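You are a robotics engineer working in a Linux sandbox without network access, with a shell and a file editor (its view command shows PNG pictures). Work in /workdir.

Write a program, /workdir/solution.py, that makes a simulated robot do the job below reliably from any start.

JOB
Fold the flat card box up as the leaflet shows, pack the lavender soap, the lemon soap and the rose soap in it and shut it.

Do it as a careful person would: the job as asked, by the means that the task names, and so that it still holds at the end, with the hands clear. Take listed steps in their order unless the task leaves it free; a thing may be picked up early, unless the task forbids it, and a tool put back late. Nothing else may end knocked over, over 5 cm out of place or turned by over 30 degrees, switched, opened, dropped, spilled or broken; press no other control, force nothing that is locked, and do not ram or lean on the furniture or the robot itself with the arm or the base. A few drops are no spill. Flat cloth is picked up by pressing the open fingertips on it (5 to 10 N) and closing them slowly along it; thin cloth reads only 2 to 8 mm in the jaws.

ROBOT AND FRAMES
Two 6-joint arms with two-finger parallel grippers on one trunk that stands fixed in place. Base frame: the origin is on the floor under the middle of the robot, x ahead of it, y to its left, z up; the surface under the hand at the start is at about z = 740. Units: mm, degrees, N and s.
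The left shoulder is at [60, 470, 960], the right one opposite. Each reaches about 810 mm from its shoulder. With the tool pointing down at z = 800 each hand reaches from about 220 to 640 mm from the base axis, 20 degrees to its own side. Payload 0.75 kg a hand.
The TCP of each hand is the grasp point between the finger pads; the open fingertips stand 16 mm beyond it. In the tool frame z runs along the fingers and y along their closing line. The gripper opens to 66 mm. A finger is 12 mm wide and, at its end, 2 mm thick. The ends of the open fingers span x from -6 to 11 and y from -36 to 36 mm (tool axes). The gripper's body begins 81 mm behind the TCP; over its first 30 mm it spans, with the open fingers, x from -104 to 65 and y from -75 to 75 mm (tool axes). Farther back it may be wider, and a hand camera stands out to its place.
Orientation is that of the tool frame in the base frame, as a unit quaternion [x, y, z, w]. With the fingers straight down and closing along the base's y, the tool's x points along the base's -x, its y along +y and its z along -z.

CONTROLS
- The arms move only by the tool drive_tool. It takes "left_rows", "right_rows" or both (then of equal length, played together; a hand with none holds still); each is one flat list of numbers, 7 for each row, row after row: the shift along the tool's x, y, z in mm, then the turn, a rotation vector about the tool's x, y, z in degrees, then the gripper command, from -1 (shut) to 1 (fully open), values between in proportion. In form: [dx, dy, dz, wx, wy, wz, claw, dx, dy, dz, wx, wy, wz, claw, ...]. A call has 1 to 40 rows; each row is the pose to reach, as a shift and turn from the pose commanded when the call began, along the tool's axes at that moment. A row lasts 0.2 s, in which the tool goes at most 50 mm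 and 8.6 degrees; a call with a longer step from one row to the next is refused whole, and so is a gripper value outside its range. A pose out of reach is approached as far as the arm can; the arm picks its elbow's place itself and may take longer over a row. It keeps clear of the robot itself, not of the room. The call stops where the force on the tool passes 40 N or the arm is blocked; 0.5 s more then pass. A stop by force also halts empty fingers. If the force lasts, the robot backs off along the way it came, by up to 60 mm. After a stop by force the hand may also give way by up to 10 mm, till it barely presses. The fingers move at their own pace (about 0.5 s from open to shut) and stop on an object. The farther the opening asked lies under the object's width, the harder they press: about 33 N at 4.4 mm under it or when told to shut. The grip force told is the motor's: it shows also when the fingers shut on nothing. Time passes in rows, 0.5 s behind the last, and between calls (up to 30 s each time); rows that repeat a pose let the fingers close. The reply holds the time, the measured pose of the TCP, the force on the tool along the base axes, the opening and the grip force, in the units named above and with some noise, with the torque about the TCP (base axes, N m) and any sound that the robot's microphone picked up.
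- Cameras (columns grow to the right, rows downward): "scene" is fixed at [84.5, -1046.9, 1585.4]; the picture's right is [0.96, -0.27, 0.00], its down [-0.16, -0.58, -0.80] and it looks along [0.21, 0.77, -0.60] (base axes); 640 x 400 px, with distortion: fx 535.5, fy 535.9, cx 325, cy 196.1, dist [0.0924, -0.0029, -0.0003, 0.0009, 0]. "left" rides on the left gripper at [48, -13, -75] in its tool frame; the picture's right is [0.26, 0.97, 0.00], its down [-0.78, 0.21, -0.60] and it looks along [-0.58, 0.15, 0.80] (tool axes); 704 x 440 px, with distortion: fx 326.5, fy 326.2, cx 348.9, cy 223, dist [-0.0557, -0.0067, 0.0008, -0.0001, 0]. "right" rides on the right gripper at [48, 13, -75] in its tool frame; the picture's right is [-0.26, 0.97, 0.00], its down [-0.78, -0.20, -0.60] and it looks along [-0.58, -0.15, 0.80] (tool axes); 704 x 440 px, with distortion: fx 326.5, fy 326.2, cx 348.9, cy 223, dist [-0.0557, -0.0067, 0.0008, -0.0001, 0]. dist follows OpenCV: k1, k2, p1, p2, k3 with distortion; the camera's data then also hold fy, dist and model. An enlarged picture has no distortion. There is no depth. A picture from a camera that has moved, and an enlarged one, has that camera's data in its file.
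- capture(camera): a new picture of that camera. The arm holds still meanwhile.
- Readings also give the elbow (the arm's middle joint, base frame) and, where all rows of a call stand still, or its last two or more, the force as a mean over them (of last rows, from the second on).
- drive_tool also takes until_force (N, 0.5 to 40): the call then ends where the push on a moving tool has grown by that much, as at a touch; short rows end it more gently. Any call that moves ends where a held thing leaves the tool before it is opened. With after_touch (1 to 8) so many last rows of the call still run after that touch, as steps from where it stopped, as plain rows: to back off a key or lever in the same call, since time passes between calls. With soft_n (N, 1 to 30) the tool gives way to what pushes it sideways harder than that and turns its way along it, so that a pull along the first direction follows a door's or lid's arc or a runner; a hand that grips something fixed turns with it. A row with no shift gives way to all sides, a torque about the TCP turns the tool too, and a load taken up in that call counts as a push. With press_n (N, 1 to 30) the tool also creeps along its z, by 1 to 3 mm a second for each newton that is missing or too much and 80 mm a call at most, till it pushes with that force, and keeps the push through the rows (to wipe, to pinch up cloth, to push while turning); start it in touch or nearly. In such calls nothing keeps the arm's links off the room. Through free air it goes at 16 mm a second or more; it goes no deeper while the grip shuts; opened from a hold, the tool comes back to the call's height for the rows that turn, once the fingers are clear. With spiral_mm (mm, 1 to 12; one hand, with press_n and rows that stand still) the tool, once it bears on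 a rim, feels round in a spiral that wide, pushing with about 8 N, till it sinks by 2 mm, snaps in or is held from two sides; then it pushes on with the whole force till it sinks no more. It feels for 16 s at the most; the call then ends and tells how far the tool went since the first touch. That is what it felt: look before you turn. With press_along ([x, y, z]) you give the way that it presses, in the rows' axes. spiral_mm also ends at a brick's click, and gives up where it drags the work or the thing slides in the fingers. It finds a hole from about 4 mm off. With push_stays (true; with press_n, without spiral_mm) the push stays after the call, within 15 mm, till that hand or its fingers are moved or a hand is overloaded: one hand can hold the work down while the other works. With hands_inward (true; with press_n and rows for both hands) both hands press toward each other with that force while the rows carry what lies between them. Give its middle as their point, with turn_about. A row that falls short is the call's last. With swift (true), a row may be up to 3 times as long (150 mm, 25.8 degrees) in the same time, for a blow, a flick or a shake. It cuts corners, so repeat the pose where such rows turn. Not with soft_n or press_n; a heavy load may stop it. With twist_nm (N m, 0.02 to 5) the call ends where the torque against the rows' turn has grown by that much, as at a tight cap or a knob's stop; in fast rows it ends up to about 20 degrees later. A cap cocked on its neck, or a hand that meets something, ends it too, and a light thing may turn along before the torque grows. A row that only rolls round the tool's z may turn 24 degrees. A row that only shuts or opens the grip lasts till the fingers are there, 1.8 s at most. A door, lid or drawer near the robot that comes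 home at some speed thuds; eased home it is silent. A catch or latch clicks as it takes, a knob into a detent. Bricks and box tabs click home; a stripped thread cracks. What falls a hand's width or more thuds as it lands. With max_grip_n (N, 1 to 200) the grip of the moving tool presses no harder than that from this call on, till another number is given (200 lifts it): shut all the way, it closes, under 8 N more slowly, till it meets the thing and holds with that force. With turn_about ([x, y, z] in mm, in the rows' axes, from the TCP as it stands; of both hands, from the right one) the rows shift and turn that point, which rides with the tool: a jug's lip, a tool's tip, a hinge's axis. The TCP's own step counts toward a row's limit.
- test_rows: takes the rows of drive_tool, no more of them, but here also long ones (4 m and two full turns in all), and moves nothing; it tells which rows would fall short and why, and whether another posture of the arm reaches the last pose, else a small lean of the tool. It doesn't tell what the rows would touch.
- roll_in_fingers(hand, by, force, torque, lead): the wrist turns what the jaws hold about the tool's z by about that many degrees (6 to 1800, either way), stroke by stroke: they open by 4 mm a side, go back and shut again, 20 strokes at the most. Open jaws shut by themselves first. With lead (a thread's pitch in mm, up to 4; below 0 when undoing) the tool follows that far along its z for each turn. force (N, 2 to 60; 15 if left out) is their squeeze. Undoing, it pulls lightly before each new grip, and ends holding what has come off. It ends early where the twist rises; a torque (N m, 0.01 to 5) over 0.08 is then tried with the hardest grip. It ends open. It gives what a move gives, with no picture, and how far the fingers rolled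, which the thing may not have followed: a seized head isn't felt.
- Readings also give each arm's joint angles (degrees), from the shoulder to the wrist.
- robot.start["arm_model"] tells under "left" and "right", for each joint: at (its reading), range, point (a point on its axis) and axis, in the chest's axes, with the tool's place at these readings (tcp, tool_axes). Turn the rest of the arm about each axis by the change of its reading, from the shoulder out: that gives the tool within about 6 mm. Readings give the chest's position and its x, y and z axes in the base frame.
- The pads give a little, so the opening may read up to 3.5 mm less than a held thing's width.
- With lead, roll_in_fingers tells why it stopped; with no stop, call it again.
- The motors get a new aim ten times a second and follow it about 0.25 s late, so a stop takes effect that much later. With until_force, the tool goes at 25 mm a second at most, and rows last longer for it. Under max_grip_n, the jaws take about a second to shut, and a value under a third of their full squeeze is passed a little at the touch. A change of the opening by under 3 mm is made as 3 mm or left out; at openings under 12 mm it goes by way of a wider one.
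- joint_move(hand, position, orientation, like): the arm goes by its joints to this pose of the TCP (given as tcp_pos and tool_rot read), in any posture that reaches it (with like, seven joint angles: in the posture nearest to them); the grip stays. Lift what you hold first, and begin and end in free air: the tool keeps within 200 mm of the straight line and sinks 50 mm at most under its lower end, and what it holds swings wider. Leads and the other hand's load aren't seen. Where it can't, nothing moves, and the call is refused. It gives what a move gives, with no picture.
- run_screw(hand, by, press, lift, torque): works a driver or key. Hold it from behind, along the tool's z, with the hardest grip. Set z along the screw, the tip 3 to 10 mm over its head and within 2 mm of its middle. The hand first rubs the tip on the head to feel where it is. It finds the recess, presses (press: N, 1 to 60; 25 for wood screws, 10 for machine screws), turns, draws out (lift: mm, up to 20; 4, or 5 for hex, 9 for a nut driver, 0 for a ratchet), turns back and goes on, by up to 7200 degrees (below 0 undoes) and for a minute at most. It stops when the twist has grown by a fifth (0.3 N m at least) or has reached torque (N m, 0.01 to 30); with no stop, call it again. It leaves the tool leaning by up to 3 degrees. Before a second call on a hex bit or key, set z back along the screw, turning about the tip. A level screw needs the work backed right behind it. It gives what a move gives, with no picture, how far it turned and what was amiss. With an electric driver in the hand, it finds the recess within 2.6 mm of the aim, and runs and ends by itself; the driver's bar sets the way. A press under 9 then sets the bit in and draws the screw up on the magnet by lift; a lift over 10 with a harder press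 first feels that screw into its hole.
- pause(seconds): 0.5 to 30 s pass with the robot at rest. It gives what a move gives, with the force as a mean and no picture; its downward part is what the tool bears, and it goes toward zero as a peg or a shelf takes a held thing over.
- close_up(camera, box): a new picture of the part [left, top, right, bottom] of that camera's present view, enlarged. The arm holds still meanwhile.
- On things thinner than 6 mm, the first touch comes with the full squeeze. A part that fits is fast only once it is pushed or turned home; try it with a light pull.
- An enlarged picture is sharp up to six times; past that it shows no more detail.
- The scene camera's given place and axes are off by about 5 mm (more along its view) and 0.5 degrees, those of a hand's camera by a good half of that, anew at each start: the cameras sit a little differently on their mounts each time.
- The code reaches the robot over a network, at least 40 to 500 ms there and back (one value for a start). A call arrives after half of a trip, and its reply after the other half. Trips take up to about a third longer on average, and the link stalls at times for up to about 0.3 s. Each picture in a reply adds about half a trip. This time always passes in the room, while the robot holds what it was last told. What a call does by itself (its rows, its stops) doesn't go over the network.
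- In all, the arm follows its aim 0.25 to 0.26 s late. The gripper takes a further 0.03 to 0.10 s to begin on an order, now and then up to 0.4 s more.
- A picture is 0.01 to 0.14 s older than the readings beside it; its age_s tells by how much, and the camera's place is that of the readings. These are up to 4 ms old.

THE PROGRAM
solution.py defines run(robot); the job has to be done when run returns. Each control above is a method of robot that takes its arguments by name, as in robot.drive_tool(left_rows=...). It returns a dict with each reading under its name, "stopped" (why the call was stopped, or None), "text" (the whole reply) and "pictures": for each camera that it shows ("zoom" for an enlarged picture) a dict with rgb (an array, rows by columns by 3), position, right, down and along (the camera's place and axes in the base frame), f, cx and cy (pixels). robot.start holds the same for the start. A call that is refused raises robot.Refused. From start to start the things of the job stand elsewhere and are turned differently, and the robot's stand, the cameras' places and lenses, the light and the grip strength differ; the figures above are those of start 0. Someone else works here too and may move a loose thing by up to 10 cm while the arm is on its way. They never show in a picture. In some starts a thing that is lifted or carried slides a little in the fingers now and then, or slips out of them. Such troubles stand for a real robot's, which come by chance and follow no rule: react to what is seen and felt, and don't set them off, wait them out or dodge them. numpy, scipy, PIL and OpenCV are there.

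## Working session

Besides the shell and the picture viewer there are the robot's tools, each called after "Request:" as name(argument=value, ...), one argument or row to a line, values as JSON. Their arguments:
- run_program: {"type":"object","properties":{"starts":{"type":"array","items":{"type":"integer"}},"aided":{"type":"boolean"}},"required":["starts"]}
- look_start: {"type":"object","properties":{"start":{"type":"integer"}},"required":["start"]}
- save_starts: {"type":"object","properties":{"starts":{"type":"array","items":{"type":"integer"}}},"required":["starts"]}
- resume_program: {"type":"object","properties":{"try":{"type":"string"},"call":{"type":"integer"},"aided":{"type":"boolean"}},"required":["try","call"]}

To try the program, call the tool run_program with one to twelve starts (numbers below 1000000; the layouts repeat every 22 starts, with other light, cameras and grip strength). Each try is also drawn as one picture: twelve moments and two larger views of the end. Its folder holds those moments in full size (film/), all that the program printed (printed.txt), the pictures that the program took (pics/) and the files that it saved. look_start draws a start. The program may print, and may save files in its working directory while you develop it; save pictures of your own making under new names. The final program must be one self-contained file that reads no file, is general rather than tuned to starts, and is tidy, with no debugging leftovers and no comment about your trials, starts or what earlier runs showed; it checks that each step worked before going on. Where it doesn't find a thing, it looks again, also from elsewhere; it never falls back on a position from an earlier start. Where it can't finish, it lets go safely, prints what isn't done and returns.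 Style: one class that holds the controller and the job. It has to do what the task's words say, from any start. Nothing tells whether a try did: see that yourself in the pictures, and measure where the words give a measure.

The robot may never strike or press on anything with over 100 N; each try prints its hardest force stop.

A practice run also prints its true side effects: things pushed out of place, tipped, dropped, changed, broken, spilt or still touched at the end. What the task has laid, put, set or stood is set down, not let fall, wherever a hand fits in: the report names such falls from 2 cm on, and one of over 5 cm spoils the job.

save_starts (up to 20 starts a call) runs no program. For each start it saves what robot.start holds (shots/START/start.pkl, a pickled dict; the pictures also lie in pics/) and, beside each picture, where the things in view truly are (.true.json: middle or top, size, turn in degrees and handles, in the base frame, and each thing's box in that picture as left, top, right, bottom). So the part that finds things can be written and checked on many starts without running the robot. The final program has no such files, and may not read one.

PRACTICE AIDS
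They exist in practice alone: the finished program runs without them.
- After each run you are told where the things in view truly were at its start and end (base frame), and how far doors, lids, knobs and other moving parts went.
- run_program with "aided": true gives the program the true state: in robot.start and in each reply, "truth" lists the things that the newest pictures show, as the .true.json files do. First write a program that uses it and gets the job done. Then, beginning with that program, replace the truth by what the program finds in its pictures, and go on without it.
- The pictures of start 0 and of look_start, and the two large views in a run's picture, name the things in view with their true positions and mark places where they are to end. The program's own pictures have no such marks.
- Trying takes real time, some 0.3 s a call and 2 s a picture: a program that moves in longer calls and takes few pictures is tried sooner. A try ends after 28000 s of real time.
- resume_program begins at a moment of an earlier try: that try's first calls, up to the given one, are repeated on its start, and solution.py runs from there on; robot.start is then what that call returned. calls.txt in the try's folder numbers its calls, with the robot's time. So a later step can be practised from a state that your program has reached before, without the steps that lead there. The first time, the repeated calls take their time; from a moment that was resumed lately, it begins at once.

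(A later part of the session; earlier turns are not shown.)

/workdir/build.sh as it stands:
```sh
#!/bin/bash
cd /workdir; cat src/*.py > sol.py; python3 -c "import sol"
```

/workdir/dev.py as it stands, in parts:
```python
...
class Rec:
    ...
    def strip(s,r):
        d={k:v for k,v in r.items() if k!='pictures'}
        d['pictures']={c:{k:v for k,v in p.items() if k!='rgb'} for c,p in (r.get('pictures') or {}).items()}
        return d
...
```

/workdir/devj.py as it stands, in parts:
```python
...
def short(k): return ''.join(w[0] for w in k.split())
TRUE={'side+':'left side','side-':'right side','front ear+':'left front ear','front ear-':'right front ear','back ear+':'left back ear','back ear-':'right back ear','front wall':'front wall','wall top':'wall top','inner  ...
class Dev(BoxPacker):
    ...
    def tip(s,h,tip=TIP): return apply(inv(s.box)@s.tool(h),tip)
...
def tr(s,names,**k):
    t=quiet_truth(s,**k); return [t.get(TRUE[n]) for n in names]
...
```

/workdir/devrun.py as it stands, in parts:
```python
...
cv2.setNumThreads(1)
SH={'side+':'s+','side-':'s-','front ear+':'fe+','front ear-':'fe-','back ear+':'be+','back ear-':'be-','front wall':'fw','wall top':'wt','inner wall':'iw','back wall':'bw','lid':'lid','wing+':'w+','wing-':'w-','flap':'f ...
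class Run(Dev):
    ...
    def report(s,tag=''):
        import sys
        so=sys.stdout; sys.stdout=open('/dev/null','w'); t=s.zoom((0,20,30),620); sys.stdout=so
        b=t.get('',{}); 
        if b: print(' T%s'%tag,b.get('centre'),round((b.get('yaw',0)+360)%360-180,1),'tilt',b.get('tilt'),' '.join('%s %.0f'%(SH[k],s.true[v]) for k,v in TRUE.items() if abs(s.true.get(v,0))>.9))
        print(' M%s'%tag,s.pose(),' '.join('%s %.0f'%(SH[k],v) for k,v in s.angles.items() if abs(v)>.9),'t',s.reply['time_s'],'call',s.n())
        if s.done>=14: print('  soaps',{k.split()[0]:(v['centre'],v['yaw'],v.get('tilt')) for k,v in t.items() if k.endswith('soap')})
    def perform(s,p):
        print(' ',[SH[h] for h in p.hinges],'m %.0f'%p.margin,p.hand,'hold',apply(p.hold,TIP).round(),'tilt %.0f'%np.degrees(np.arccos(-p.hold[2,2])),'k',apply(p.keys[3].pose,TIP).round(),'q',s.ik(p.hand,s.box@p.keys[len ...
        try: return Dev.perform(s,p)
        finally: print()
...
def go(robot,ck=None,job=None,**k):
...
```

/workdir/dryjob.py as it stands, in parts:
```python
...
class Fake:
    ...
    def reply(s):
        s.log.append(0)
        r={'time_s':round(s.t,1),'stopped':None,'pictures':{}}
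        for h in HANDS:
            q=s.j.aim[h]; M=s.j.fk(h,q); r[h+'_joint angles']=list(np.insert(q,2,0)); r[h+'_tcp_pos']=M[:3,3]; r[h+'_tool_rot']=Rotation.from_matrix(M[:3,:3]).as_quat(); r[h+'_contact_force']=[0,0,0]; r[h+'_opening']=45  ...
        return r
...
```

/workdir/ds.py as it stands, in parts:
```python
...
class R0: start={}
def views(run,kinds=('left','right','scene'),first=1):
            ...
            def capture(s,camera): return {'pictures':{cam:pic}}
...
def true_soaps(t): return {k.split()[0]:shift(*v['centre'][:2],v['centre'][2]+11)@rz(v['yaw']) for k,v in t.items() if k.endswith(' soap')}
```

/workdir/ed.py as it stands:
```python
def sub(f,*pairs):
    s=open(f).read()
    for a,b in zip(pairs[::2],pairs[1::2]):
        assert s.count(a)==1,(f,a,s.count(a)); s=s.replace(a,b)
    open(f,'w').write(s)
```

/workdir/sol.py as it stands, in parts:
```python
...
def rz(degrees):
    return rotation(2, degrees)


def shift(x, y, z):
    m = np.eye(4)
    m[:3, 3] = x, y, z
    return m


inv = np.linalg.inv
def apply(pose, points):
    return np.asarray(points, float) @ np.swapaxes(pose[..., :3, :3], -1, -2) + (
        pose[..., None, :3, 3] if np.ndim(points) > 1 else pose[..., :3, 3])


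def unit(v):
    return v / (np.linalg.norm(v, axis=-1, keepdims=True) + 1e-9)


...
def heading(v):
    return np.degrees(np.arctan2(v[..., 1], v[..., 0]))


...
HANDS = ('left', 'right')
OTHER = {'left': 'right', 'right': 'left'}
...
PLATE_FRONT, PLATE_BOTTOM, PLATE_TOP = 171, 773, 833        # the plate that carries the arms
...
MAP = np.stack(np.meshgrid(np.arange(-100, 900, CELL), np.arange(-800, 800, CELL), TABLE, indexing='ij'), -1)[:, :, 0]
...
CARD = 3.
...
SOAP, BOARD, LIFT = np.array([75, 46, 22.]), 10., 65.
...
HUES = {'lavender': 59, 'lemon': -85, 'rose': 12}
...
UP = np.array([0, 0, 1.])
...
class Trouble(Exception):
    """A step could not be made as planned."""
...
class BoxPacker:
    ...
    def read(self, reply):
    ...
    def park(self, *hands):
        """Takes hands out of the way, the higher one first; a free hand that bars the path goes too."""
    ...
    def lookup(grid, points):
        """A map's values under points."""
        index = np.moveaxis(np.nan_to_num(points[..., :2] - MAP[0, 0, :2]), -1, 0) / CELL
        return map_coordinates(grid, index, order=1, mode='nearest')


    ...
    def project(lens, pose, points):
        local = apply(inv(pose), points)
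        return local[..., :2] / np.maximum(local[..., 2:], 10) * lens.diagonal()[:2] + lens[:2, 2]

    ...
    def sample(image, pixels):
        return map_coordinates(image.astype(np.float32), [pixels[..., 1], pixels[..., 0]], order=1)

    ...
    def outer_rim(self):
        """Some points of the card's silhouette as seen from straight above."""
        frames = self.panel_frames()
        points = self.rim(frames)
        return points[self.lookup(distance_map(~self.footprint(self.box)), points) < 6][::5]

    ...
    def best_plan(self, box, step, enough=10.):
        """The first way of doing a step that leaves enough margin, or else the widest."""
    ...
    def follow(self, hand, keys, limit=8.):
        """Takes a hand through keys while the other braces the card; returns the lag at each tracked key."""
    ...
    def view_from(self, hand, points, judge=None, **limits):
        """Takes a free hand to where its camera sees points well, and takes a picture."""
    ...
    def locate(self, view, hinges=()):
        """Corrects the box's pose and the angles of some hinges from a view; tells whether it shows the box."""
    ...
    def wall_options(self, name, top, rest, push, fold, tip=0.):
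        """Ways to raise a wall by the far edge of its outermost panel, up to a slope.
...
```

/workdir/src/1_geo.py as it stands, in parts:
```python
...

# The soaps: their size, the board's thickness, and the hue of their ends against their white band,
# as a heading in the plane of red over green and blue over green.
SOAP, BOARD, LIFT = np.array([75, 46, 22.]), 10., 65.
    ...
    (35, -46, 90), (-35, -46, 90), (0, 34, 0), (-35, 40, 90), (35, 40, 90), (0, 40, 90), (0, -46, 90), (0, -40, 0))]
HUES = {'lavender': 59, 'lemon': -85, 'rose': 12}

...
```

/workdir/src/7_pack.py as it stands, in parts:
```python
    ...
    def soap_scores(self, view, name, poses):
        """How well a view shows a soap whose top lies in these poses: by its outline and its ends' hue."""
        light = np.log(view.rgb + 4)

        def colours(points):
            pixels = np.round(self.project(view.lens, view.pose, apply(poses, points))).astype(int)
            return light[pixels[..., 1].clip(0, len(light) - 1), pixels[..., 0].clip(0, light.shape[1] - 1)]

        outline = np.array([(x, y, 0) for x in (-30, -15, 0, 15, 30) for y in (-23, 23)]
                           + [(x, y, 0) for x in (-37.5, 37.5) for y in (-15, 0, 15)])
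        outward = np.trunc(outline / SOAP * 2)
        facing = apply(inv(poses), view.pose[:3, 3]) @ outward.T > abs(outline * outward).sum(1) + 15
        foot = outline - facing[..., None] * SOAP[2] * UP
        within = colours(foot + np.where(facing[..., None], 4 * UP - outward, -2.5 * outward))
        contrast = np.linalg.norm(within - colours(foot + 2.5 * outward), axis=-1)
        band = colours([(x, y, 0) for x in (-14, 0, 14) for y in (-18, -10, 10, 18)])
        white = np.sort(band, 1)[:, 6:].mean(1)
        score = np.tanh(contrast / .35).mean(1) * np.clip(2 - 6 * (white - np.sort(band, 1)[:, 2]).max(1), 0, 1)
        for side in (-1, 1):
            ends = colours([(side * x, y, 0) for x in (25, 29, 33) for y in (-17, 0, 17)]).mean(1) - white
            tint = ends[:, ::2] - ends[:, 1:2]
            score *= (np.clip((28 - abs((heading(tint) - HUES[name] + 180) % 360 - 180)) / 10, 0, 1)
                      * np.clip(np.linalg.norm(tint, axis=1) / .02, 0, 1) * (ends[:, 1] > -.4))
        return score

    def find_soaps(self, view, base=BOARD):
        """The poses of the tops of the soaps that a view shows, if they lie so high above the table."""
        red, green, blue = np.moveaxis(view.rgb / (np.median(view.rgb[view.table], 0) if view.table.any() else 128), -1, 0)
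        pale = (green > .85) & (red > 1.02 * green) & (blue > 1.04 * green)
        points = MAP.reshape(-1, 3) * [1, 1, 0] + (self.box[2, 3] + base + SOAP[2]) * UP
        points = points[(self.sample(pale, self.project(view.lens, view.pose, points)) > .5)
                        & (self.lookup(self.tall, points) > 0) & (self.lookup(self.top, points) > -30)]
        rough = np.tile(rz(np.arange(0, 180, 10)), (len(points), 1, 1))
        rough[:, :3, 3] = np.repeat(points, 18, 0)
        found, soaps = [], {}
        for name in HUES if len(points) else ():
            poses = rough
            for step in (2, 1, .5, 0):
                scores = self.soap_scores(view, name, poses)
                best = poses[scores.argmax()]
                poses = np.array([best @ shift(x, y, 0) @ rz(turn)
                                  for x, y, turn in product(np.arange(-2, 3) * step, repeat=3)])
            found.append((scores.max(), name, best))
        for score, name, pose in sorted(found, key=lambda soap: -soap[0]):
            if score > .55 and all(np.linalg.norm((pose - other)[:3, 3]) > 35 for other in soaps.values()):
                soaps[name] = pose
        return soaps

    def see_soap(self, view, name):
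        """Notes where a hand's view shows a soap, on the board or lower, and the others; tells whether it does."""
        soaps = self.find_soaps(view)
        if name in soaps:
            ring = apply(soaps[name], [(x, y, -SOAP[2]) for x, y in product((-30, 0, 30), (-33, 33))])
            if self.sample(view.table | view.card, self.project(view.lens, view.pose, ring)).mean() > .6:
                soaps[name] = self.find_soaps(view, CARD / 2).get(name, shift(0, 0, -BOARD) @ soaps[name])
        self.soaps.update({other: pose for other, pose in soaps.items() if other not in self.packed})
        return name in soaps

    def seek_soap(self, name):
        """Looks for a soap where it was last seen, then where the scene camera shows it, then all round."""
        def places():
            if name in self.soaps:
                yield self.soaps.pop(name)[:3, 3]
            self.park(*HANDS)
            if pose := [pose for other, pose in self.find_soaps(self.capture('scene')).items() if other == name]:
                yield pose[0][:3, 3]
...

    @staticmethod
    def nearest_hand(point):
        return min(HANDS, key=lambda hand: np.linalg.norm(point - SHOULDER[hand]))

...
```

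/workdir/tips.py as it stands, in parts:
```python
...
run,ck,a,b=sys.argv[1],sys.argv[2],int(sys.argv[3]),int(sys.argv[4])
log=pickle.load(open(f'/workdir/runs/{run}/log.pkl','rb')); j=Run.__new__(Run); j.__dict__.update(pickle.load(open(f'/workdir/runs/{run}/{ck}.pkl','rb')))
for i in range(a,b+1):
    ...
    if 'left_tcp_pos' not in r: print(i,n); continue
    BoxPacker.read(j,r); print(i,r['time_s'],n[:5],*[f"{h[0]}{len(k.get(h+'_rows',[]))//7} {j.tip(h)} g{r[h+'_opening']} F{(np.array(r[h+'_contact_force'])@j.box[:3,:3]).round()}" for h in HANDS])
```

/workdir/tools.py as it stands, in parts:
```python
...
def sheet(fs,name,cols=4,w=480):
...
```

```bash
cd /workdir; cat > solution.py <<'E'
import sys; sys.path.insert(0,'/workdir')
from devrun import *
def job(j):
    name='side+'; ears=['front ear+','back ear+']
    for push in (12.5,14,16,18):
        p=j.best_plan(j.box,Step(j.wall_options(name,156,90,push,5.5),[name,*ears],[name]))
        keys=p.keys[:10]
        j.perform(p._replace(keys=keys)); a=j.tr([name],p=(100,0,10),w=300)
        print('push',push,'top',a,j.tip(p.hand),j.reply[p.hand+'_contact_force'],'holder',j.tip(OTHER[p.hand]),j.reply[OTHER[p.hand]+'_contact_force'])
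        j.follow(p.hand,p.keys[10:13]+p.keys[1::-1]); j.report()
        if j.true.get('left side',0)>2: break
def run(robot): go(robot,'068_start111/1',job)
E
```

```text
(no output)
```

Request:
resume_program(
  try="068_start111",
  call=45,
  aided=true,
)

```text
start 111: the program ran to its end; ended at 170 s after 15 calls; force stops 0; side effects: soap box is still touched; picture: runs/069_start111/film.png
truly, at the start (base frame, mm): flat card box middle [339.0, -127.0, 741.0], turned 135.0 degrees; lavender soap middle [496.0, 158.0, 761.0], turned -131.0 degrees; flat card box inside top [338.0, -129.0, 743.0], turned 135.0 degrees; lemon soap middle [553.0, 102.0, 761.0], turned -136.0 degrees; rose soap middle [610.0, 46.0, 761.0], turned -130.0 degrees; flat card box left side middle [421.0, -209.0, 741.0], turned to 0.0 degrees (shut 90.0, open 0.0); flat card box left back ear middle [336.0, -294.0, 741.0], turned to 0.0 degrees (shut 90.0, open 0.0); flat card box back wall middle [254.0, -213.0, 741.0], turned to -0.0 degrees (shut 90.0, open 0.0); flat card box front wall middle [425.0, -42.0, 741.0], turned to -0.0 degrees (shut 90.0, open 0.0); flat card box left front ear middle [507.0, -123.0, 741.0], turned to -0.0 degrees (shut 90.0, open 0.0); flat card box wall top middle [444.0, -23.0, 741.0], turned to -0.0 degrees (shut 90.0, open 0.0); flat card box right side middle [257.0, -46.0, 741.0], turned to 0.0 degrees (shut 90.0, open 0.0); flat card box inner wall middle [463.0, -4.0, 741.0], turned to 0.0 degrees (shut 90.0, open 0.0); flat card box right front ear middle [344.0, 41.0, 741.0], turned to -0.0 degrees (shut 90.0, open 0.0); flat card box lid middle [172.0, -295.0, 741.0], turned to 0.0 degrees (shut 90.0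, open 0.0); flat card box left lid wing middle [245.0, -372.0, 741.0], turned to 0.0 degrees (shut 90.0, open 0.0)
truly, at the end (base frame, mm): flat card box middle [339.0, -128.0, 741.0], turned 135.0 degrees; lavender soap middle [496.0, 158.0, 761.0], turned -131.0 degrees; flat card box inside top [338.0, -129.0, 743.0], turned 135.0 degrees; lemon soap middle [553.0, 102.0, 761.0], turned -136.0 degrees; rose soap middle [610.0, 46.0, 761.0], turned -130.0 degrees; flat card box left side middle [421.0, -209.0, 744.0], turned to 6.4 degrees (shut 90.0, open 0.0); flat card box right side middle [257.0, -46.0, 741.0], turned to 0.1 degrees (shut 90.0, open 0.0); flat card box left front ear middle [507.0, -123.0, 744.0], turned to -0.0 degrees (shut 90.0, open 0.0); flat card box left back ear middle [336.0, -294.0, 744.0], turned to 0.1 degrees (shut 90.0, open 0.0); flat card box right front ear middle [344.0, 41.0, 742.0], turned to 0.0 degrees (shut 90.0, open 0.0); flat card box back wall middle [254.0, -213.0, 741.0], turned to 0.1 degrees (shut 90.0, open 0.0); flat card box front wall middle [425.0, -42.0, 742.0], turned to 0.0 degrees (shut 90.0, open 0.0); flat card box wall top middle [444.0, -23.0, 742.0], turned to -0.0 degrees (shut 90.0, open 0.0); flat card box inner wall middle [463.0, -4.0, 742.0], turned to -0.0 degrees (shut 90.0, open 0.0); flat card box lid middle [172.0, -295.0, 742.0], turned to -0.1 degrees (shut 90.0, open 0.0); flat card box left lid wing middle [244.0, -372.0, 742.0], turned to -0.0 degrees (shut 90.0, open 0.0)
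truly, parts that move: flat card box left side turns from 90 (shut) to 0 (open) degrees: 0 at the start, 0 to 23.8 on the way, 6.4 at the end; flat card box left back ear turns from 90 (shut) to 0 (open) degrees: 0 at the start, 0 to 0.1 on the way, 0.1 at the end; flat card box back wall turns from 90 (shut) to 0 (open) degrees: -0 at the start, -0 to 0.1 on the way, 0.1 at the end; flat card box front wall turns from 90 (shut) to 0 (open) degrees: -0 at the start, -0 to -0 on the way, 0 at the end; flat card box left front ear turns from 90 (shut) to 0 (open) degrees: -0 at the start, -0 to -0 on the way, -0 at the end; flat card box wall top turns from 90 (shut) to 0 (open) degrees: -0 at the start, -0 to -0 on the way, -0 at the end; flat card box right side turns from 90 (shut) to 0 (open) degrees: 0 at the start, 0 to 0.1 on the way, 0.1 at the end; flat card box inner wall turns from 90 (shut) to 0 (open) degrees: 0 at the start, 0 to 0 on the way, -0 at the end
  ['s+'] m 10 right hold [-58.  -0.   3.] tilt 29 k [119.   0.   2.] q [ 33.  37.  95.   8.  49. -17.] call 45
   fit [np.int64(179), np.int64(180), np.int64(180)] {} [ 0.   0.9 -0.1]

push 12.5 top [23.8] [114.6  -1.3  21.9] [18.3, -4.3, -5.4] holder [-57.   -3.9   5.1] [-7.9, 9.4, 26.7]
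 T [339.0, -128.0, 741.0] -45.0 tilt 0 s+ 6
 M [ 335.9 -125.2  742.3  -44.8]  t 168.8 call 60
end t 168.8 real 85
```

```bash
cd /workdir; export OMP_NUM_THREADS=1 OPENBLAS_NUM_THREADS=1; python3 - <<'E'
s=open('src/7_pack.py').read()
a=s.index("    def find_soaps("); b=s.index("    @staticmethod\n    def nearest_hand")
new='''    def find_soaps(self, view, base=BOARD):
        """The poses of the tops of the soaps that a view shows, if they lie so high above the table."""
        red, green, blue = np.moveaxis(view.rgb / (np.median(view.rgb[view.table], 0) if view.table.any() else 128), -1, 0)
        pale = (green > .85) & (red > 1.02 * green) & (blue > 1.04 * green)
        points = MAP.reshape(-1, 3) * [1, 1, 0] + (self.box[2, 3] + base + SOAP[2]) * UP
        points = points[(self.sample(pale, self.project(view.lens, view.pose, points)) > .5)
                        & (self.lookup(self.tall, points) > 0) & (self.lookup(self.top, points) > -30)]
        rough = np.tile(rz(np.arange(0, 180, 10)), (len(points), 1, 1))
        rough[:, :3, 3] = np.repeat(points, 18, 0)
        nudges = [np.array([shift(x, y, 0) @ rz(turn) for x, y, turn in product(np.arange(-2, 3) * step, repeat=3)])
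                  for step in (1.6, .8, .4)]
        found, soaps = [], {}
        for name in HUES if len(points) else ():
            poses = rough
            for kept, nudge in zip((12, 3, 1), nudges):
                poses = poses[self.soap_scores(view, name, poses).argsort()[-kept:]]
                poses = (poses[:, None] @ nudge).reshape(-1, 4, 4)
            scores = self.soap_scores(view, name, poses)
            found.append((scores.max(), name, poses[scores.argmax()]))
        for score, name, pose in sorted(found, key=lambda soap: -soap[0]):
            if score > .55 and all(np.linalg.norm((pose - other)[:3, 3]) > 35 for other in soaps.values()):
                soaps[name] = pose
        return soaps

    def in_box(self, point):
        return (abs(apply(inv(self.box), point)[:2]) < 75).all()

    def soaps_in(self, view):
        """The soaps that a view shows, each at the height that its place calls for: in the box, on the table or board."""
        high, low, soaps = self.find_soaps(view), self.find_soaps(view, CARD / 2), {}
        for name, top in {**low, **high}.items():
            ring = apply(top, [(x, y, -SOAP[2]) for x, y in product((-30, 0, 30), (-33, 33))])
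            bare = self.sample(view.table, self.project(view.lens, view.pose, ring)).mean() > .6
            if name in (likely := low if bare or self.in_box(top[:3, 3]) else high):
                soaps[name] = likely[name]
        return soaps

    def see_soap(self, view, name):
        """Notes where a hand's view shows a soap, and the others that are still to pack; tells whether it does."""
        soaps = self.soaps_in(view)
        self.soaps.update({other: top for other, top in soaps.items()
                           if other == name or other not in self.packed and not self.in_box(top[:3, 3])})
        return name in soaps

    def seek_soap(self, name):
        """Looks for a soap where it was last seen, then where the scene camera shows it, then all round."""
        def places():
            if name in self.soaps:
                yield self.soaps.pop(name)[:3, 3]
            self.park(*HANDS)
            if name in (soaps := self.soaps_in(self.capture('scene'))):
                yield soaps[name][:3, 3]
            yield from apply(self.box, [(x, y, 30) for y in (0, 200, 360) for x in (0, 170, -170)])

        for place in places():
            if place[0] < PLATE_FRONT:
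                continue
            inside = self.in_box(place)
            hand = self.looker if inside else self.nearest_hand(place)
            self.park(OTHER[hand])
            square = place + np.array([(x, y, 0) for x, y in product(range(-80, 81, 40), repeat=2)])
            view = self.view_from(hand, np.vstack([square, self.outer_rim()[::3]]) if inside else square,
                                  lambda eyes: 2 * unit(eyes - place)[:, 2], near=190, far=290)
            if inside:
                self.locate(view)
            if self.see_soap(view, name):
                return
        raise Trouble(f'the {name} soap is not to be seen')

'''
open('src/7_pack.py','w').write(s[:a]+new+s[b:])
E
./build.sh; cat > soapev.py <<'E'
from ds import *
import multiprocessing as mp,sys
def work(run):
    out=[]
    for i,f,cam,j,v,t in views(run,first=14):
        T=true_soaps(t); b=t.get(''); bias=np.zeros(3)
        if b: j.box=shift(*b['centre'][:2],j.box[2,3])@rz(b['yaw']+180)
        t0=time.time(); S=j.soaps_in(v); s=f'{run[-3:]} {f[-13:-4]:10s}%.1f'%(time.time()-t0)
        for n in HUES:
            if n in S:
                sc=j.soap_scores(v,n,S[n][None])[0]
                if n in T: d=(S[n]-T[n])[:3,3]; s+=' | %s %.2f %3.0f %3.0f %3.0f %3.0f'%(n[:3],sc,*d,(heading(S[n][:3,0])-heading(T[n][:3,0])+90)%180-90)
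                else: s+=' | %s %.2f NOTRUTH %s'%(n[:3],sc,S[n][:2,3].round())
            elif n in T:
                u=j.project(v.lens,v.pose,T[n][:3,3]); s+=' | %s miss %d,%d z%d'%(n[:3],*u,T[n][2,3])
        out.append(s)
    return '\n'.join(out)
if __name__=='__main__':
    with mp.Pool(2) as p:
        for t in p.imap(work,sys.argv[1:]): print(t)
E
python3 soapev.py 068_start110 068_start124 068_start123 068_start122 > /tmp/ev.txt; wc -l /tmp/ev.txt; grep -v "^[^|]*$" /tmp/ev.txt | cut -c1-120
```

```text
101 /tmp/ev.txt
110 /323_left 0.3 | lav 1.00  -2   0   1  -0 | lem 0.84  -1   1   1   3 | ros miss 310,-151 z772
110 /325_left 5.7 | lav miss 395,102 z772 | lem 0.73   0   4   1  -9 | ros miss 724,267 z772
110 /327_left 0.9 | lav 0.95  -2   1   1  -1 | lem 0.65  -7   1   1 -26 | ros 0.95  -2   1   1   5
110 /330_left 0.4 | lav 0.83  -0   0   1   0 | lem 0.92  -4  -1   1  -8 | ros miss -203,-46 z772
110 340_right 1.4 | lav 0.85  -1   5  -0   3 | lem 0.84  -1  -3   1   3 | ros 0.95  -1  -3   1  -1
110 342_scene 1.4 | lav 0.80  -3  -9  -0  -1 | lem 0.96  -4 -11   1  -3 | ros 0.97  -6 -10   1  -1
110 344_right 0.9 | lav miss 328,143 z765 | lem 0.94  -1  -3   1  -2 | ros 0.95  -2  -1   1  -1
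110 /347_left 1.8 | lav miss 179,132 z765 | lem miss 454,201 z772 | ros 0.88  -0  -2   1  -0
110 /349_left 4.5 | lav 0.64   0  -5  -0  -8 | lem 0.61 301 -229   1  23 | ros 1.00  -1   0   1   1
110 /351_left 0.6 | lav miss 557,-173 z765 | lem miss 1765,691 z772 | ros miss 935,577 z772
110 353_scene 1.4 | lav 0.82  -3  -9  -0  -1 | lem 0.96  -3 -11   1  -1 | ros 0.97  -5  -9   1  -1
110 /355_left 0.8 | lav miss 73,145 z765 | lem 0.99   0   0   1   0 | ros 0.97  -2   1   1  -2
110 /357_left 0.4 | lav miss 1826,-8741 z765 | lem 0.93  -0   0   1  -1 | ros 0.86  -4  -3   1  -2
110 367_right 1.4 | lav 0.86   0  -1  -0   0 | lem 0.90  -3  -0  -0  -2 | ros 0.57  -0 -14   1  -1
110 /370_left 0.7 | lav 0.97   0   0  -0   1 | lem miss 43,-15 z765 | ros 0.99   1  -1   1   0
110 375_right 1.0 | lav 0.65  -3   3  -0   7 | lem 0.86  -0  -1  -0   0 | ros 0.89  -2  -4   1  -0
110 /378_left 0.9 | lav 0.75  -1   3  -0  -2 | lem miss -61,61 z765 | ros 0.99  -0  -0   1  -1
110 382_right 1.0 | lav miss 280,223 z765 | lem 0.88  -3   1  -0  -3 | ros 0.87  -2  -4   1  -0
110 /385_left 0.5 | lav miss -4,55 z765 | lem miss -48,-34 z765 | ros 0.99   1  -1   1   0
124 330_scene 1.2 | lav miss 227,217 z772 | lem 0.79   8  -5   1   0 | ros 0.70   7  -6   1   3
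124 /332_left 3.6 | lav 0.75   1   1   1  15 | lem 0.99   4   4   1   0 | ros miss 436,235 z772
124 336_right 2.8 | lav miss 55,-800 z772 | lem miss 332,-495 z772 | ros miss 465,-348 z772
124 /339_left 1.6 | lav 0.96   4   5   1   1 | lem 0.87   3   2   1   0 | ros 0.83  -3   6   1   0
124 /342_left 0.5 | lav miss 573,175 z772 | lem 0.91   2   1   1  -1 | ros 0.83  -1  -3   1  -0
124 /344_left 0.5 | lav miss 467,217 z772 | lem 0.99   4   4   1   0 | ros 0.61   0  -5   1   1
124 /346_left 0.6 | lav miss 551,132 z772 | lem 0.82   3  -0   1  -1 | ros miss 120,18 z772
124 /348_left 0.6 | lav miss 437,216 z772 | lem 0.99   2   2   1   0 | ros 0.95   0  -2   1   0
124 /350_left 0.5 | lav miss 566,131 z772 | lem 0.81   3   0   1  -1 | ros miss 133,26 z772
124 /352_left 0.4 | lav 0.93   3   2   1   0 | lem 0.96   4   1   1   2 | ros miss 242,175 z772
124 /354_left 0.4 | lav miss 565,130 z772 | lem 0.81   4  -0   1   2 | ros miss 133,27 z772
124 /356_left 0.4 | lav 0.96   3   3   1  -2 | lem 1.00   3   2   1  -1 | ros 0.92   3   2   1   0
124 /358_left 0.5 | lav miss 558,136 z772 | lem 0.83   3   0   1   1 | ros miss 132,38 z772
124 369_right 1.3 | lav miss 561,-94 z772 | lem 0.90   0   0  -1  -0 | ros 0.77   3  -6   1   0
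124 /372_left 0.8 | lav miss 360,-165 z772 | lem 0.91   3   5  -1   1 | ros 0.94   4   2   1   0
124 /374_left 0.5 | lav miss -195,-49 z772 | lem 0.77   2   5  -1  -3 | ros 0.93   3   2   1  -2
124 /383_left 0.5 | lav miss 43,243 z772 | lem 0.88   1  -4  -1  -3 | ros 0.94   4   3  -1   3
124 /385_left 0.4 | lav 0.98   2   3   1   1 | lem miss 856,-78 z765 | ros miss 695,11 z765
124 /393_left 0.3 | lav 0.99   2   1   1   0 | lem miss 320,-248 z765 | ros miss 361,-137 z765
124 397_right 0.8 | lav 0.82   3   2   1  -5 | lem 0.90   0   1  -1  -1 | ros 0.86   1   0  -1  -3
124 /400_left 0.6 | lav 0.95   2   1   1  -1 | lem 0.80   2   2  -1   6 | ros miss 114,91 z765
123 /344_left 1.2 | lav 0.94   6  -6   0  -1 | lem 0.96   5  -8   0   3 | ros 0.96   7  -5   0  -2
123 /346_left 1.1 | lav 0.79   6  -7   0   4 | lem 0.99   7  -6   0  -7 | ros 0.90   8  -6   0  -4
123 356_right 0.6 | lav miss 355,192 z765 | lem miss 174,315 z772 | ros miss 145,325 z772
123 359_scene 2.1 | lav miss 355,180 z765 | lem 0.97   4  -9   0   0 | ros 0.99   1  -5   0   1
123 /361_left 0.6 | lav miss 197,131 z765 | lem 0.88   9  -4   0  -2 | ros 0.56   1  -7   0  -4
123 /363_left 0.9 | lav miss 144,-80 z765 | lem 0.89   8  -6   0  -0 | ros 0.83   9  -3   0  -2
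123 366_right 0.9 | lav miss 301,136 z765 | lem 0.77   4  -5   0   0 | ros 0.56   4  -4   0   1
123 368_right 0.4 | lav miss 116,-190 z765 | lem miss 476,185 z772 | ros miss 491,215 z772
123 370_right 0.4 | lav miss 275,276 z765 | lem miss 341,496 z772 | ros miss 341,530 z772
123 /373_left 0.8 | lav 0.91   8  -5  -1  -2 | lem 0.64  88  30   0 -14 | ros miss 652,251 z772
123 /375_left 1.5 | lav miss 234,353 z765 | lem miss 439,263 z772 | ros miss 492,242 z772
123 379_right 1.4 | lav miss 407,160 z765 | lem 0.76   2  -9   0  -1 | ros 0.60   2  -9   0  -0
123 /382_left 0.4 | lav miss 1092,-588 z765 | lem 0.95   7  -5   0   1 | ros 0.96  10  -6   0  -2
123 /385_left 0.9 | lav miss -669,47 z765 | lem 0.79   6  -8   0  -1 | ros 0.81   7  -8   0   4
123 395_right 0.5 | lav miss 415,171 z765 | lem 0.87   5  -6  -1   0 | ros miss 235,305 z772
123 /398_left 0.7 | lav miss -373,535 z765 | lem 0.56 309 -202   7  81 | ros 0.93   6  -7   0  -1
123 /409_left 0.6 | lav miss 216,-398 z765 | lem miss 210,-241 z765 | ros 0.86  11  -8   0   1
123 /419_left 0.4 | lav miss -9119,-2818 z765 | lem miss -1003,-95 z765 | ros 0.95  10  -7   0   2
123 /421_left 0.4 | lav miss -1686,-844 z765 | lem miss -799,-350 z765 | ros 0.85   8  -6   0  -0
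123 431_right 0.6 | lav miss 345,145 z765 | lem 0.87   1   1  -1  -0 | ros 0.98  10  13 -23  -2
123 434_scene 2.0 | lav miss 355,179 z765 | lem 0.87  -3  -4  -1  -0 | ros 0.82 -19 -26 -23   2
123 /436_left 0.4 | lav miss 190,97 z765 | lem miss 190,156 z765 | ros 0.96  12 -34 -15   0
123 /438_left 0.7 | lav miss 206,-61 z765 | lem 0.69  10 -11  -1 -17 | ros miss 181,-66 z787
123 441_right 0.4 | lav miss 283,86 z765 | lem 0.90   1  -7  -1  -5 | ros 0.97  -2   6 -23   1
123 443_right 0.2 | lav miss 310,-283 z765 | lem miss 322,-55 z765 | ros miss 323,-309 z787
123 445_right 0.4 | lav miss 226,219 z765 | lem miss 196,285 z765 | ros miss 219,234 z787
123 /448_left 0.7 | lav miss 176,141 z765 | lem miss 183,181 z765 | ros miss 161,142 z787
123 /450_left 1.0 | lav miss 135,208 z765 | lem miss 176,225 z765 | ros miss 128,221 z787
123 454_right 0.4 | lav miss 404,200 z765 | lem 0.78  -0  -9  -1  -1 | ros 0.85   2  19 -23   2
123 456_scene 2.0 | lav miss 355,179 z765 | lem 0.87  -2  -5  -1  -4 | ros 0.83 -19 -26 -23   2
123 /458_left 0.7 | lav miss 148,114 z765 | lem 0.55 302 -194   7  27 | ros 0.93  15 -27 -15   0
123 /460_left 0.6 | lav miss 38,-108 z765 | lem 0.67  12  -7  -1   3 | ros miss 9,-97 z787
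123 463_right 0.4 | lav miss 298,101 z765 | lem 0.85   8  -7  -1   1 | ros 0.86  16  -1 -23  -1
123 465_right 0.3 | lav miss 43,-154 z765 | lem 0.76   2  -5  -1   5 | ros miss 26,-165 z787
123 467_right 0.4 | lav miss 261,278 z765 | lem 0.67  59  54   7 -16 | ros miss 260,300 z787
123 /470_left 0.2 | lav miss -104,165 z765 | lem miss -28,221 z765 | ros miss -137,182 z787
123 /472_left 0.2 | lav miss -465,-190 z765 | lem miss -260,-25 z765 | ros miss -549,-184 z787
122 /356_left 1.0 | lav 0.90   9   1   2  -2 | lem 0.93   5   2   2  -3 | ros miss 504,-44 z772
122 /358_left 1.4 | lav 0.82   9   3   2  -4 | lem 0.90   1   3   2  -1 | ros 0.76  -2   5   2  -0
122 369_right 0.4 | lav 0.96   3  -1   0   0 | lem miss 583,241 z772 | ros miss 595,315 z772
122 371_right 0.3 | lav miss 334,108 z765 | lem miss 188,441 z772 | ros miss 82,449 z772
122 373_right 0.4 | lav 0.75   6  -3   0   1 | lem miss 194,313 z772 | ros miss 134,289 z772
122 377_right 0.8 | lav miss 356,121 z765 | lem 0.81   8  -0   2   1 | ros 0.81   7  -4   2   1
122 380_right 0.3 | lav miss 320,128 z765 | lem miss 216,261 z772 | ros 0.67 -294 -150  -7  14
122 382_scene 1.3 | lav 0.75  -5   4   0   1 | lem 0.85  -5   3   2  -1 | ros 0.88  -5   2   2  -2
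122 /384_left 0.9 | lav miss 240,-241 z765 | lem 0.96   3  -1   2  -2 | ros 0.83   2   5   2  -1
122 /391_left 2.0 | lav 0.90   2   7   0  -3 | lem 0.99   7   4   2   1 | ros miss 528,212 z772
122 /393_left 1.4 | lav 0.90   4  10   0  -3 | lem 0.81   7   1   2  -1 | ros 0.78  -0   2   2  -6
122 403_right 0.6 | lav 0.98   2  -2   0  -0 | lem 0.98   4   2   0   0 | ros 0.91   5  -6   2  -1
122 406_right 0.4 | lav miss -2856,-5638 z765 | lem miss 207,-335 z765 | ros 0.93   6  -6   2  -2
122 /416_left 1.0 | lav 0.93   4   6   0  -1 | lem 0.55   4   1   0   1 | ros 0.94   3  -3   2  -5
122 /422_left 0.6 | lav 0.84   2  -1   0   0 | lem 0.89   6  -3   0  -2 | ros miss 438,-160 z772
122 426_right 0.3 | lav miss -1756,-6013 z765 | lem miss -2372,-4116 z765 | ros 0.81   6  -4   2  -0
122 435_right 0.7 | lav 0.74   2  -4   0  -2 | lem 0.94   2   2   0  -1 | ros 0.73   4  -2 -15  -5
122 437_right 0.6 | lav 0.86   3  -2   0   2 | lem miss 250,-24 z765 | ros 0.68  -2  -2 -15  -1
122 /445_left 0.8 | lav miss 349,173 z765 | lem 0.55 -12 -127   0  67 | ros 0.72  10 -11 -15  25
122 448_right 0.4 | lav miss 402,144 z765 | lem 0.87   9   4   0  20 | ros 0.70   1   9 -15 -14
122 450_right 0.5 | lav 0.64   6  -1   0   2 | lem miss 490,122 z765 | ros 0.75   3  -0 -15  -2
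122 /458_left 0.7 | lav miss 351,190 z765 | lem 0.93   5  -3   0   1 | ros 0.77   8 -14 -14  22
122 462_right 0.4 | lav miss 381,192 z765 | lem 0.76   6   1   0  -2 | ros miss 359,230 z779
122 489_right 0.5 | lav miss 344,95 z765 | lem miss 414,164 z765 | ros miss 357,151 z784
```

```bash
cd /workdir; export OMP_NUM_THREADS=1 OPENBLAS_NUM_THREADS=1; cat > /tmp/d.py <<'E'
import sys; sys.path.insert(0,'/workdir')
from ds import *
ims=[]
for run,ids in (('068_start110',('325','344','382','349')),('068_start123',('356','379','398')),('068_start122',('371','377'))):
  for i,f,cam,j,v,t in views(run,first=14):
    if f.split('/')[-1][:3] not in ids: continue
    T=true_soaps(t); n='lavender'; P=T[n]; ims.append(f)
    poses=np.array([shift(x,y,0)@P for x in range(-10,11,1) for y in range(-10,11,1)]); sc=j.soap_scores(v,n,poses); P=poses[sc.argmax()]
    def col(pts):
        px=np.round(j.project(v.lens,v.pose,apply(P,pts))).astype(int); return v.rgb[px[:,1].clip(0,v.rgb.shape[0]-1),px[:,0].clip(0,v.rgb.shape[1]-1)]
    w=np.sort(col([(x,y,0) for x in(-10,0,10) for y in(-14,-8,8,14)]),0)[6:].mean(0); tb=np.median(v.rgb[v.table],0)
    print(f[-13:-4],'white',w.round(),(w/tb*100).round(),'ends',[np.median(col([(s*x,y,0) for x in(25,29,33) for y in(-17,0,17)]),0).round() for s in(1,-1)],'best %.2f'%sc.max(),'n>.5',(sc>.5).sum(),'tall',j.lookup(j.tall,P[None,:3,3]))
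tools.sheet(ims,'s',3,560)
E
python3 /tmp/d.py
```

```text
/325_left white [235. 234. 227.] [151. 136. 163.] ends [array([200., 176., 209.], dtype=float32), array([183., 157., 197.], dtype=float32)] best 0.83 n>.5 10 tall [439.7]
344_right white [237. 229. 223.] [149. 133. 163.] ends [array([197., 165., 207.], dtype=float32), array([184., 153., 194.], dtype=float32)] best 0.86 n>.5 12 tall [232.8]
/349_left white [236. 234. 229.] [155. 138. 169.] ends [array([217., 199., 221.], dtype=float32), array([213., 202., 215.], dtype=float32)] best 0.62 n>.5 85 tall [240.5]
382_right white [245. 235. 229.] [154. 137. 167.] ends [array([205., 172., 214.], dtype=float32), array([196., 164., 206.], dtype=float32)] best 0.73 n>.5 15 tall [235.2]
356_right white [227. 224. 212.] [158. 143. 171.] ends [array([151., 126., 150.], dtype=float32), array([171., 142., 180.], dtype=float32)] best 0.00 n>.5 0 tall [368.2]
379_right white [212. 209. 196.] [171. 156. 186.] ends [array([151., 125., 125.], dtype=float32), array([155., 129., 162.], dtype=float32)] best 0.00 n>.5 0 tall [368.2]
/398_left white [47. 43. 35.] [32. 26. 28.] ends [array([47., 43., 35.], dtype=float32), array([47., 43., 35.], dtype=float32)] best 0.00 n>.5 0 tall [368.2]
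371_right white [228. 222. 216.] [122. 110. 128.] ends [array([99., 81., 66.], dtype=float32), array([219., 189., 224.], dtype=float32)] best 0.00 n>.5 0 tall [329.6]
377_right white [255. 250. 244.] [142. 127. 148.] ends [array([222., 196., 224.], dtype=float32), array([226., 202., 220.], dtype=float32)] best 0.19 n>.5 0 tall [324.2]
```

View /workdir/v/s.png

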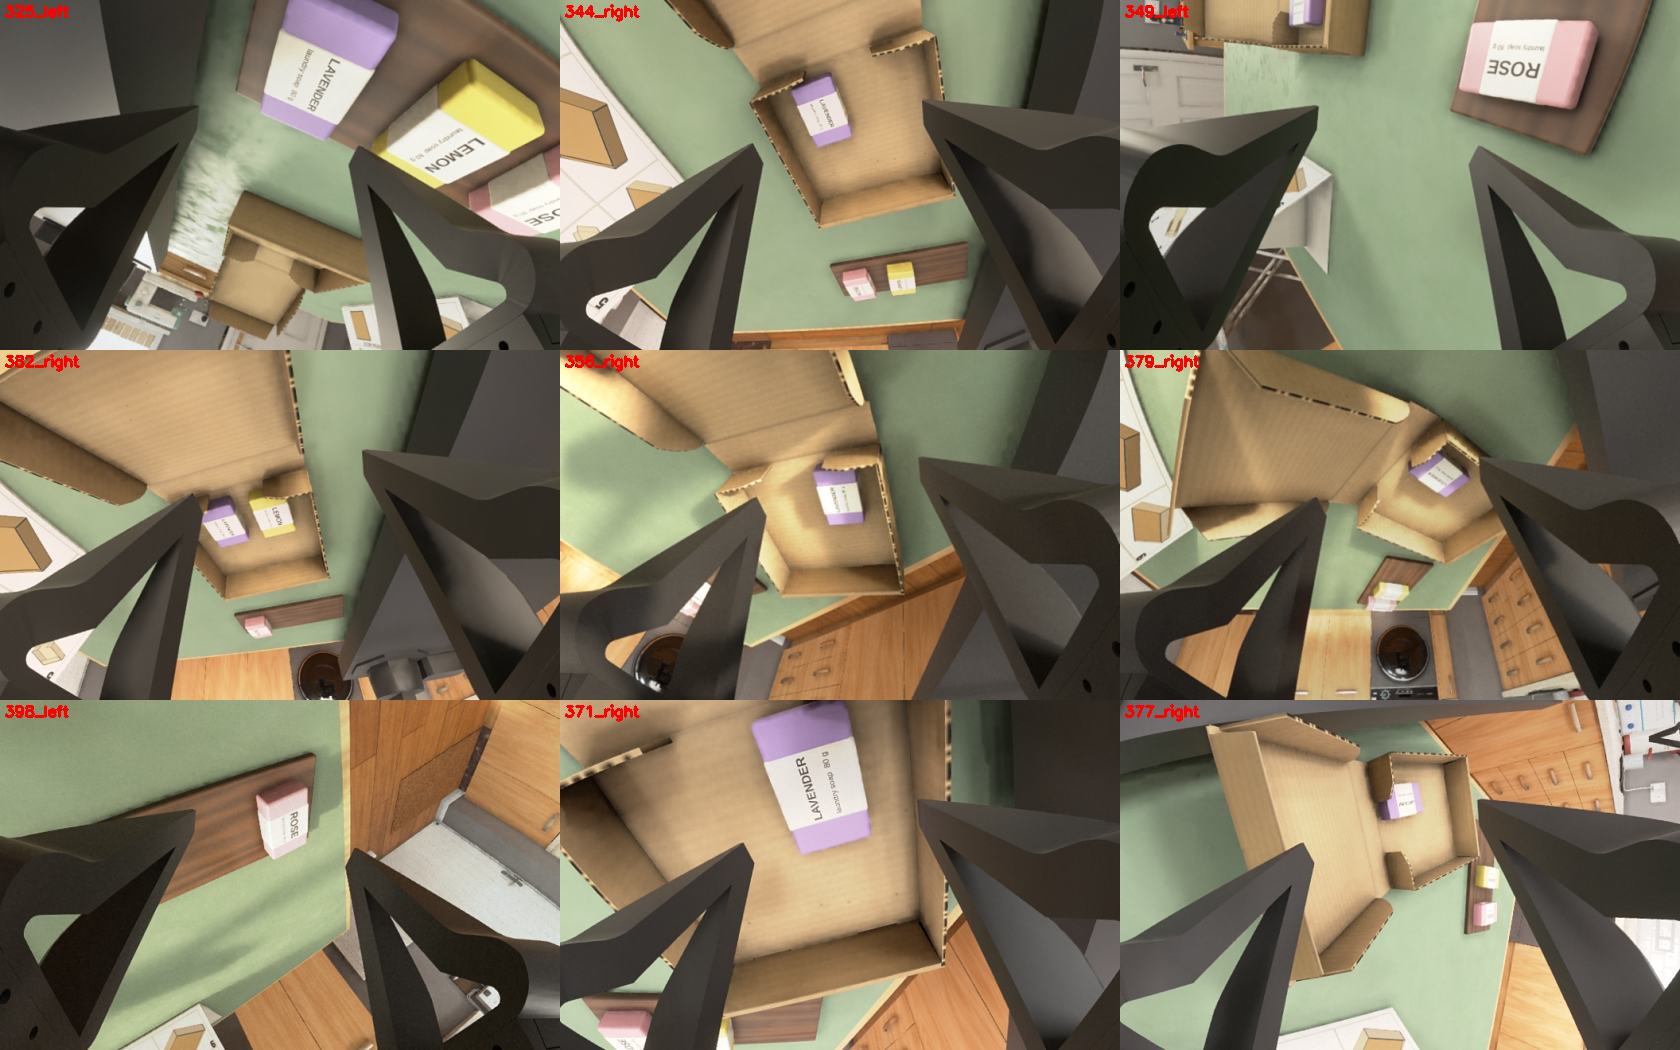

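```bash
cd /workdir; export OMP_NUM_THREADS=1 OPENBLAS_NUM_THREADS=1; python3 - <<'E'
from ed import sub
sub('src/7_pack.py','''        score = np.tanh(contrast / .35).mean(1) * np.clip(2 - 6 * (white - np.sort(band, 1)[:, 2]).max(1), 0, 1)
        for side in (-1, 1):
            ends = colours([(side * x, y, 0) for x in (25, 29, 33) for y in (-17, 0, 17)]).mean(1) - white
            tint = ends[:, ::2] - ends[:, 1:2]
            score *= (np.clip((28 - abs((heading(tint) - HUES[name] + 180) % 360 - 180)) / 10, 0, 1)
                      * np.clip(np.linalg.norm(tint, axis=1) / .02, 0, 1) * (ends[:, 1] > -.4))
        return score
''','''        hue, tolerance, darkest = HUES[name]
        score = np.tanh(contrast / .35).mean(1) * np.clip(2.2 - 4 * (white - np.sort(band, 1)[:, 2]).max(1), 0, 1)
        for side in (-1, 1):
            ends = colours([(side * x, y, 0) for x in (24, 29, 34) for y in (-17, 0, 17)]) - white[:, None]
            tints = ends[..., ::2] - ends[..., 1:2]
            fitting = (np.clip((tolerance - abs((heading(tints) - hue + 180) % 360 - 180)) / 8, 0, 1)
                       * np.clip(np.linalg.norm(tints, axis=-1) / .03, 0, 1) * (ends[..., 1] > darkest))
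            score *= np.minimum(fitting.mean(1) * 1.3, 1)
        return score
''')
sub('src/1_geo.py',"HUES = {'lavender': 59, 'lemon': -85, 'rose': 12}","HUES = {'lavender': (58, 28, -.85), 'lemon': (-87, 19, -.5), 'rose': (8, 34, -.55)}",
'''# The soaps: their size, the board's thickness, and the hue of their ends against their white band,
# as a heading in the plane of red over green and blue over green.''','''# The soaps: their size, the board's thickness, their places in the box, and the colour of their ends
# against their white band: the hue, as a heading in the plane of red over green and blue over green,
# how far it may be off, and how much darker (as a logarithm) the ends may be.''')
E
./build.sh; cat >> soapev.py <<'E'
E
python3 soapev.py 068_start110 068_start124 068_start123 068_start122 > /tmp/ev2.txt; python3 - <<'E'
import re
def parse(f):
    d={}
    for l in open(f):
        p=l.strip().split('|')
        for x in p[1:]: d[p[0][:14],x.split()[0]]=x.strip()
    return d
a,b=parse('/tmp/ev.txt'),parse('/tmp/ev2.txt')
def cls(x):
    w=x.split()
    if w[1]=='miss':
        u,v=map(int,w[2].split(',')); return 'miss' if 30<u<670 and 20<v<400 else 'out'
    return 'bad' if max(abs(int(w[2])),abs(int(w[3])))>13 and int(w[4])>-10 or abs(int(w[5]))>12 and int(w[4])>-10 else 'ok'
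from collections import Counter
print(Counter(map(cls,a.values())),Counter(map(cls,b.values())))
for k in b:
    if cls(b[k])=='bad' or cls(a[k])!=cls(b[k]): print(k[0],a[k],'->',b[k])
E
cat soapt.py | head -30
```

```text
Counter({'ok': 156, 'miss': 75, 'out': 60, 'bad': 12}) Counter({'ok': 179, 'out': 62, 'miss': 60, 'bad': 2})
110 /325_left  lav miss 395,102 z772 -> lav 0.85  -1   3   1   0
110 /327_left  lem 0.65  -7   1   1 -26 -> lem 0.80   0   0   1   1
110 /330_left  lem 0.92  -4  -1   1  -8 -> lem miss 120,35 z772
110 344_right  lav miss 328,143 z765 -> lav 0.94   1  -1  -0   1
110 /349_left  lem 0.61 301 -229   1  23 -> lem miss 582,-154 z772
110 367_right  ros 0.57  -0 -14   1  -1 -> ros 0.82  -2  -6   1   2
110 382_right  lav miss 280,223 z765 -> lav 0.80   0   1  -0   3
124 /332_left  lav 0.75   1   1   1  15 -> lav 0.75   1   1   1  15
124 /342_left  lav miss 573,175 z772 -> lav 0.72   3  -1   1   2
124 /346_left  lav miss 551,132 z772 -> lav 0.98   3  -1   1  -5
124 /350_left  lav miss 566,131 z772 -> lav 0.98   3   1   1  -6
124 /352_left  ros miss 242,175 z772 -> ros 0.74  -3   3   1 -13
124 /354_left  lav miss 565,130 z772 -> lav 0.98   3   1   1  -6
124 /358_left  lav miss 558,136 z772 -> lav 0.97   2   2   1  -1
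124 /400_left  ros miss 114,91 z765 -> ros 0.56   1   4  -1  -4
123 356_right  lav miss 355,192 z765 -> lav 0.87   6  -4  -1  -0
123 359_scene  lav miss 355,180 z765 -> lav 0.91  -3  -4  -1   1
123 366_right  lav miss 301,136 z765 -> lav 0.92   2  -4  -1   0
123 /373_left  lem 0.64  88  30   0 -14 -> lem miss 583,265 z772
123 /373_left  ros miss 652,251 z772 -> ros 0.85  11  -7   0   1
123 /375_left  lav miss 234,353 z765 -> lav 0.80  11 -11  -1  -5
123 379_right  lav miss 407,160 z765 -> lav 0.87   3  -7  -1   0
123 395_right  lav miss 415,171 z765 -> lav 0.84   5  -4  -1   0
123 /398_left  lem 0.56 309 -202   7  81 -> lem miss -157,453 z765
123 /438_left  lem 0.69  10 -11  -1 -17 -> lem 0.70  11  -5  -1  -5
123 /458_left  lem 0.55 302 -194   7  27 -> lem miss 149,173 z765
123 467_right  lem 0.67  59  54   7 -16 -> lem miss 238,352 z765
122 371_right  lav miss 334,108 z765 -> lav 0.94   4  -4   0   2
122 377_right  lav miss 356,121 z765 -> lav 0.71   3  -0   0  -3
122 380_right  lav miss 320,128 z765 -> lav 0.76   5  -1   0  -0
122 380_right  ros 0.67 -294 -150  -7  14 -> ros miss 155,257 z772
122 /416_left  lem 0.55   4   1   0   1 -> lem miss 236,306 z765
122 435_right  lav 0.74   2  -4   0  -2 -> lav miss 359,207 z765
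122 /445_left  lav miss 349,173 z765 -> lav 0.79   2   1   0   0
122 /445_left  lem 0.55 -12 -127   0  67 -> lem miss 459,181 z765
122 448_right  lav miss 402,144 z765 -> lav 0.62   6  -3   0  -8
122 448_right  lem 0.87   9   4   0  20 -> lem 0.86   4   1   0  -6
122 /458_left  lav miss 351,190 z765 -> lav 0.65   3  -2   0  -5
from feas import *
import tools,glob,json,sys
j=load(1); j.tall=j.tall*0+100; j.box=shift(0,0,740); bad=[]
for cam in ('scene','left'):
  for s in range(40):
    f=glob.glob(f'shots/{s}/pics/*{cam}.png')[0]
    c=tools.load(f); T=json.load(open(f[:-4]+'.true.json')); T={x['name']:x for x in (T if isinstance(T,list) else T['things'])}
    v=j.develop(c,j.camera_pose(c)); out=[]; t=time.time()
    for n in HUES:
        p,sc=j.find_soap(v,n); x=T.get(n+' soap')
        out.append('%2d'%(sc*99)+('' if p is None or x is None or sc==0 else '/%d/%d'%(np.linalg.norm(p[:2,3]-x['centre'][:2]),(heading(p[:3,0])-x['yaw']+90)%180-90)))
    print('%s%d %-34s'%(cam[0],s,' '.join(out)),end='\n' if s%3==2 else '')
  print(time.time()-t)
```

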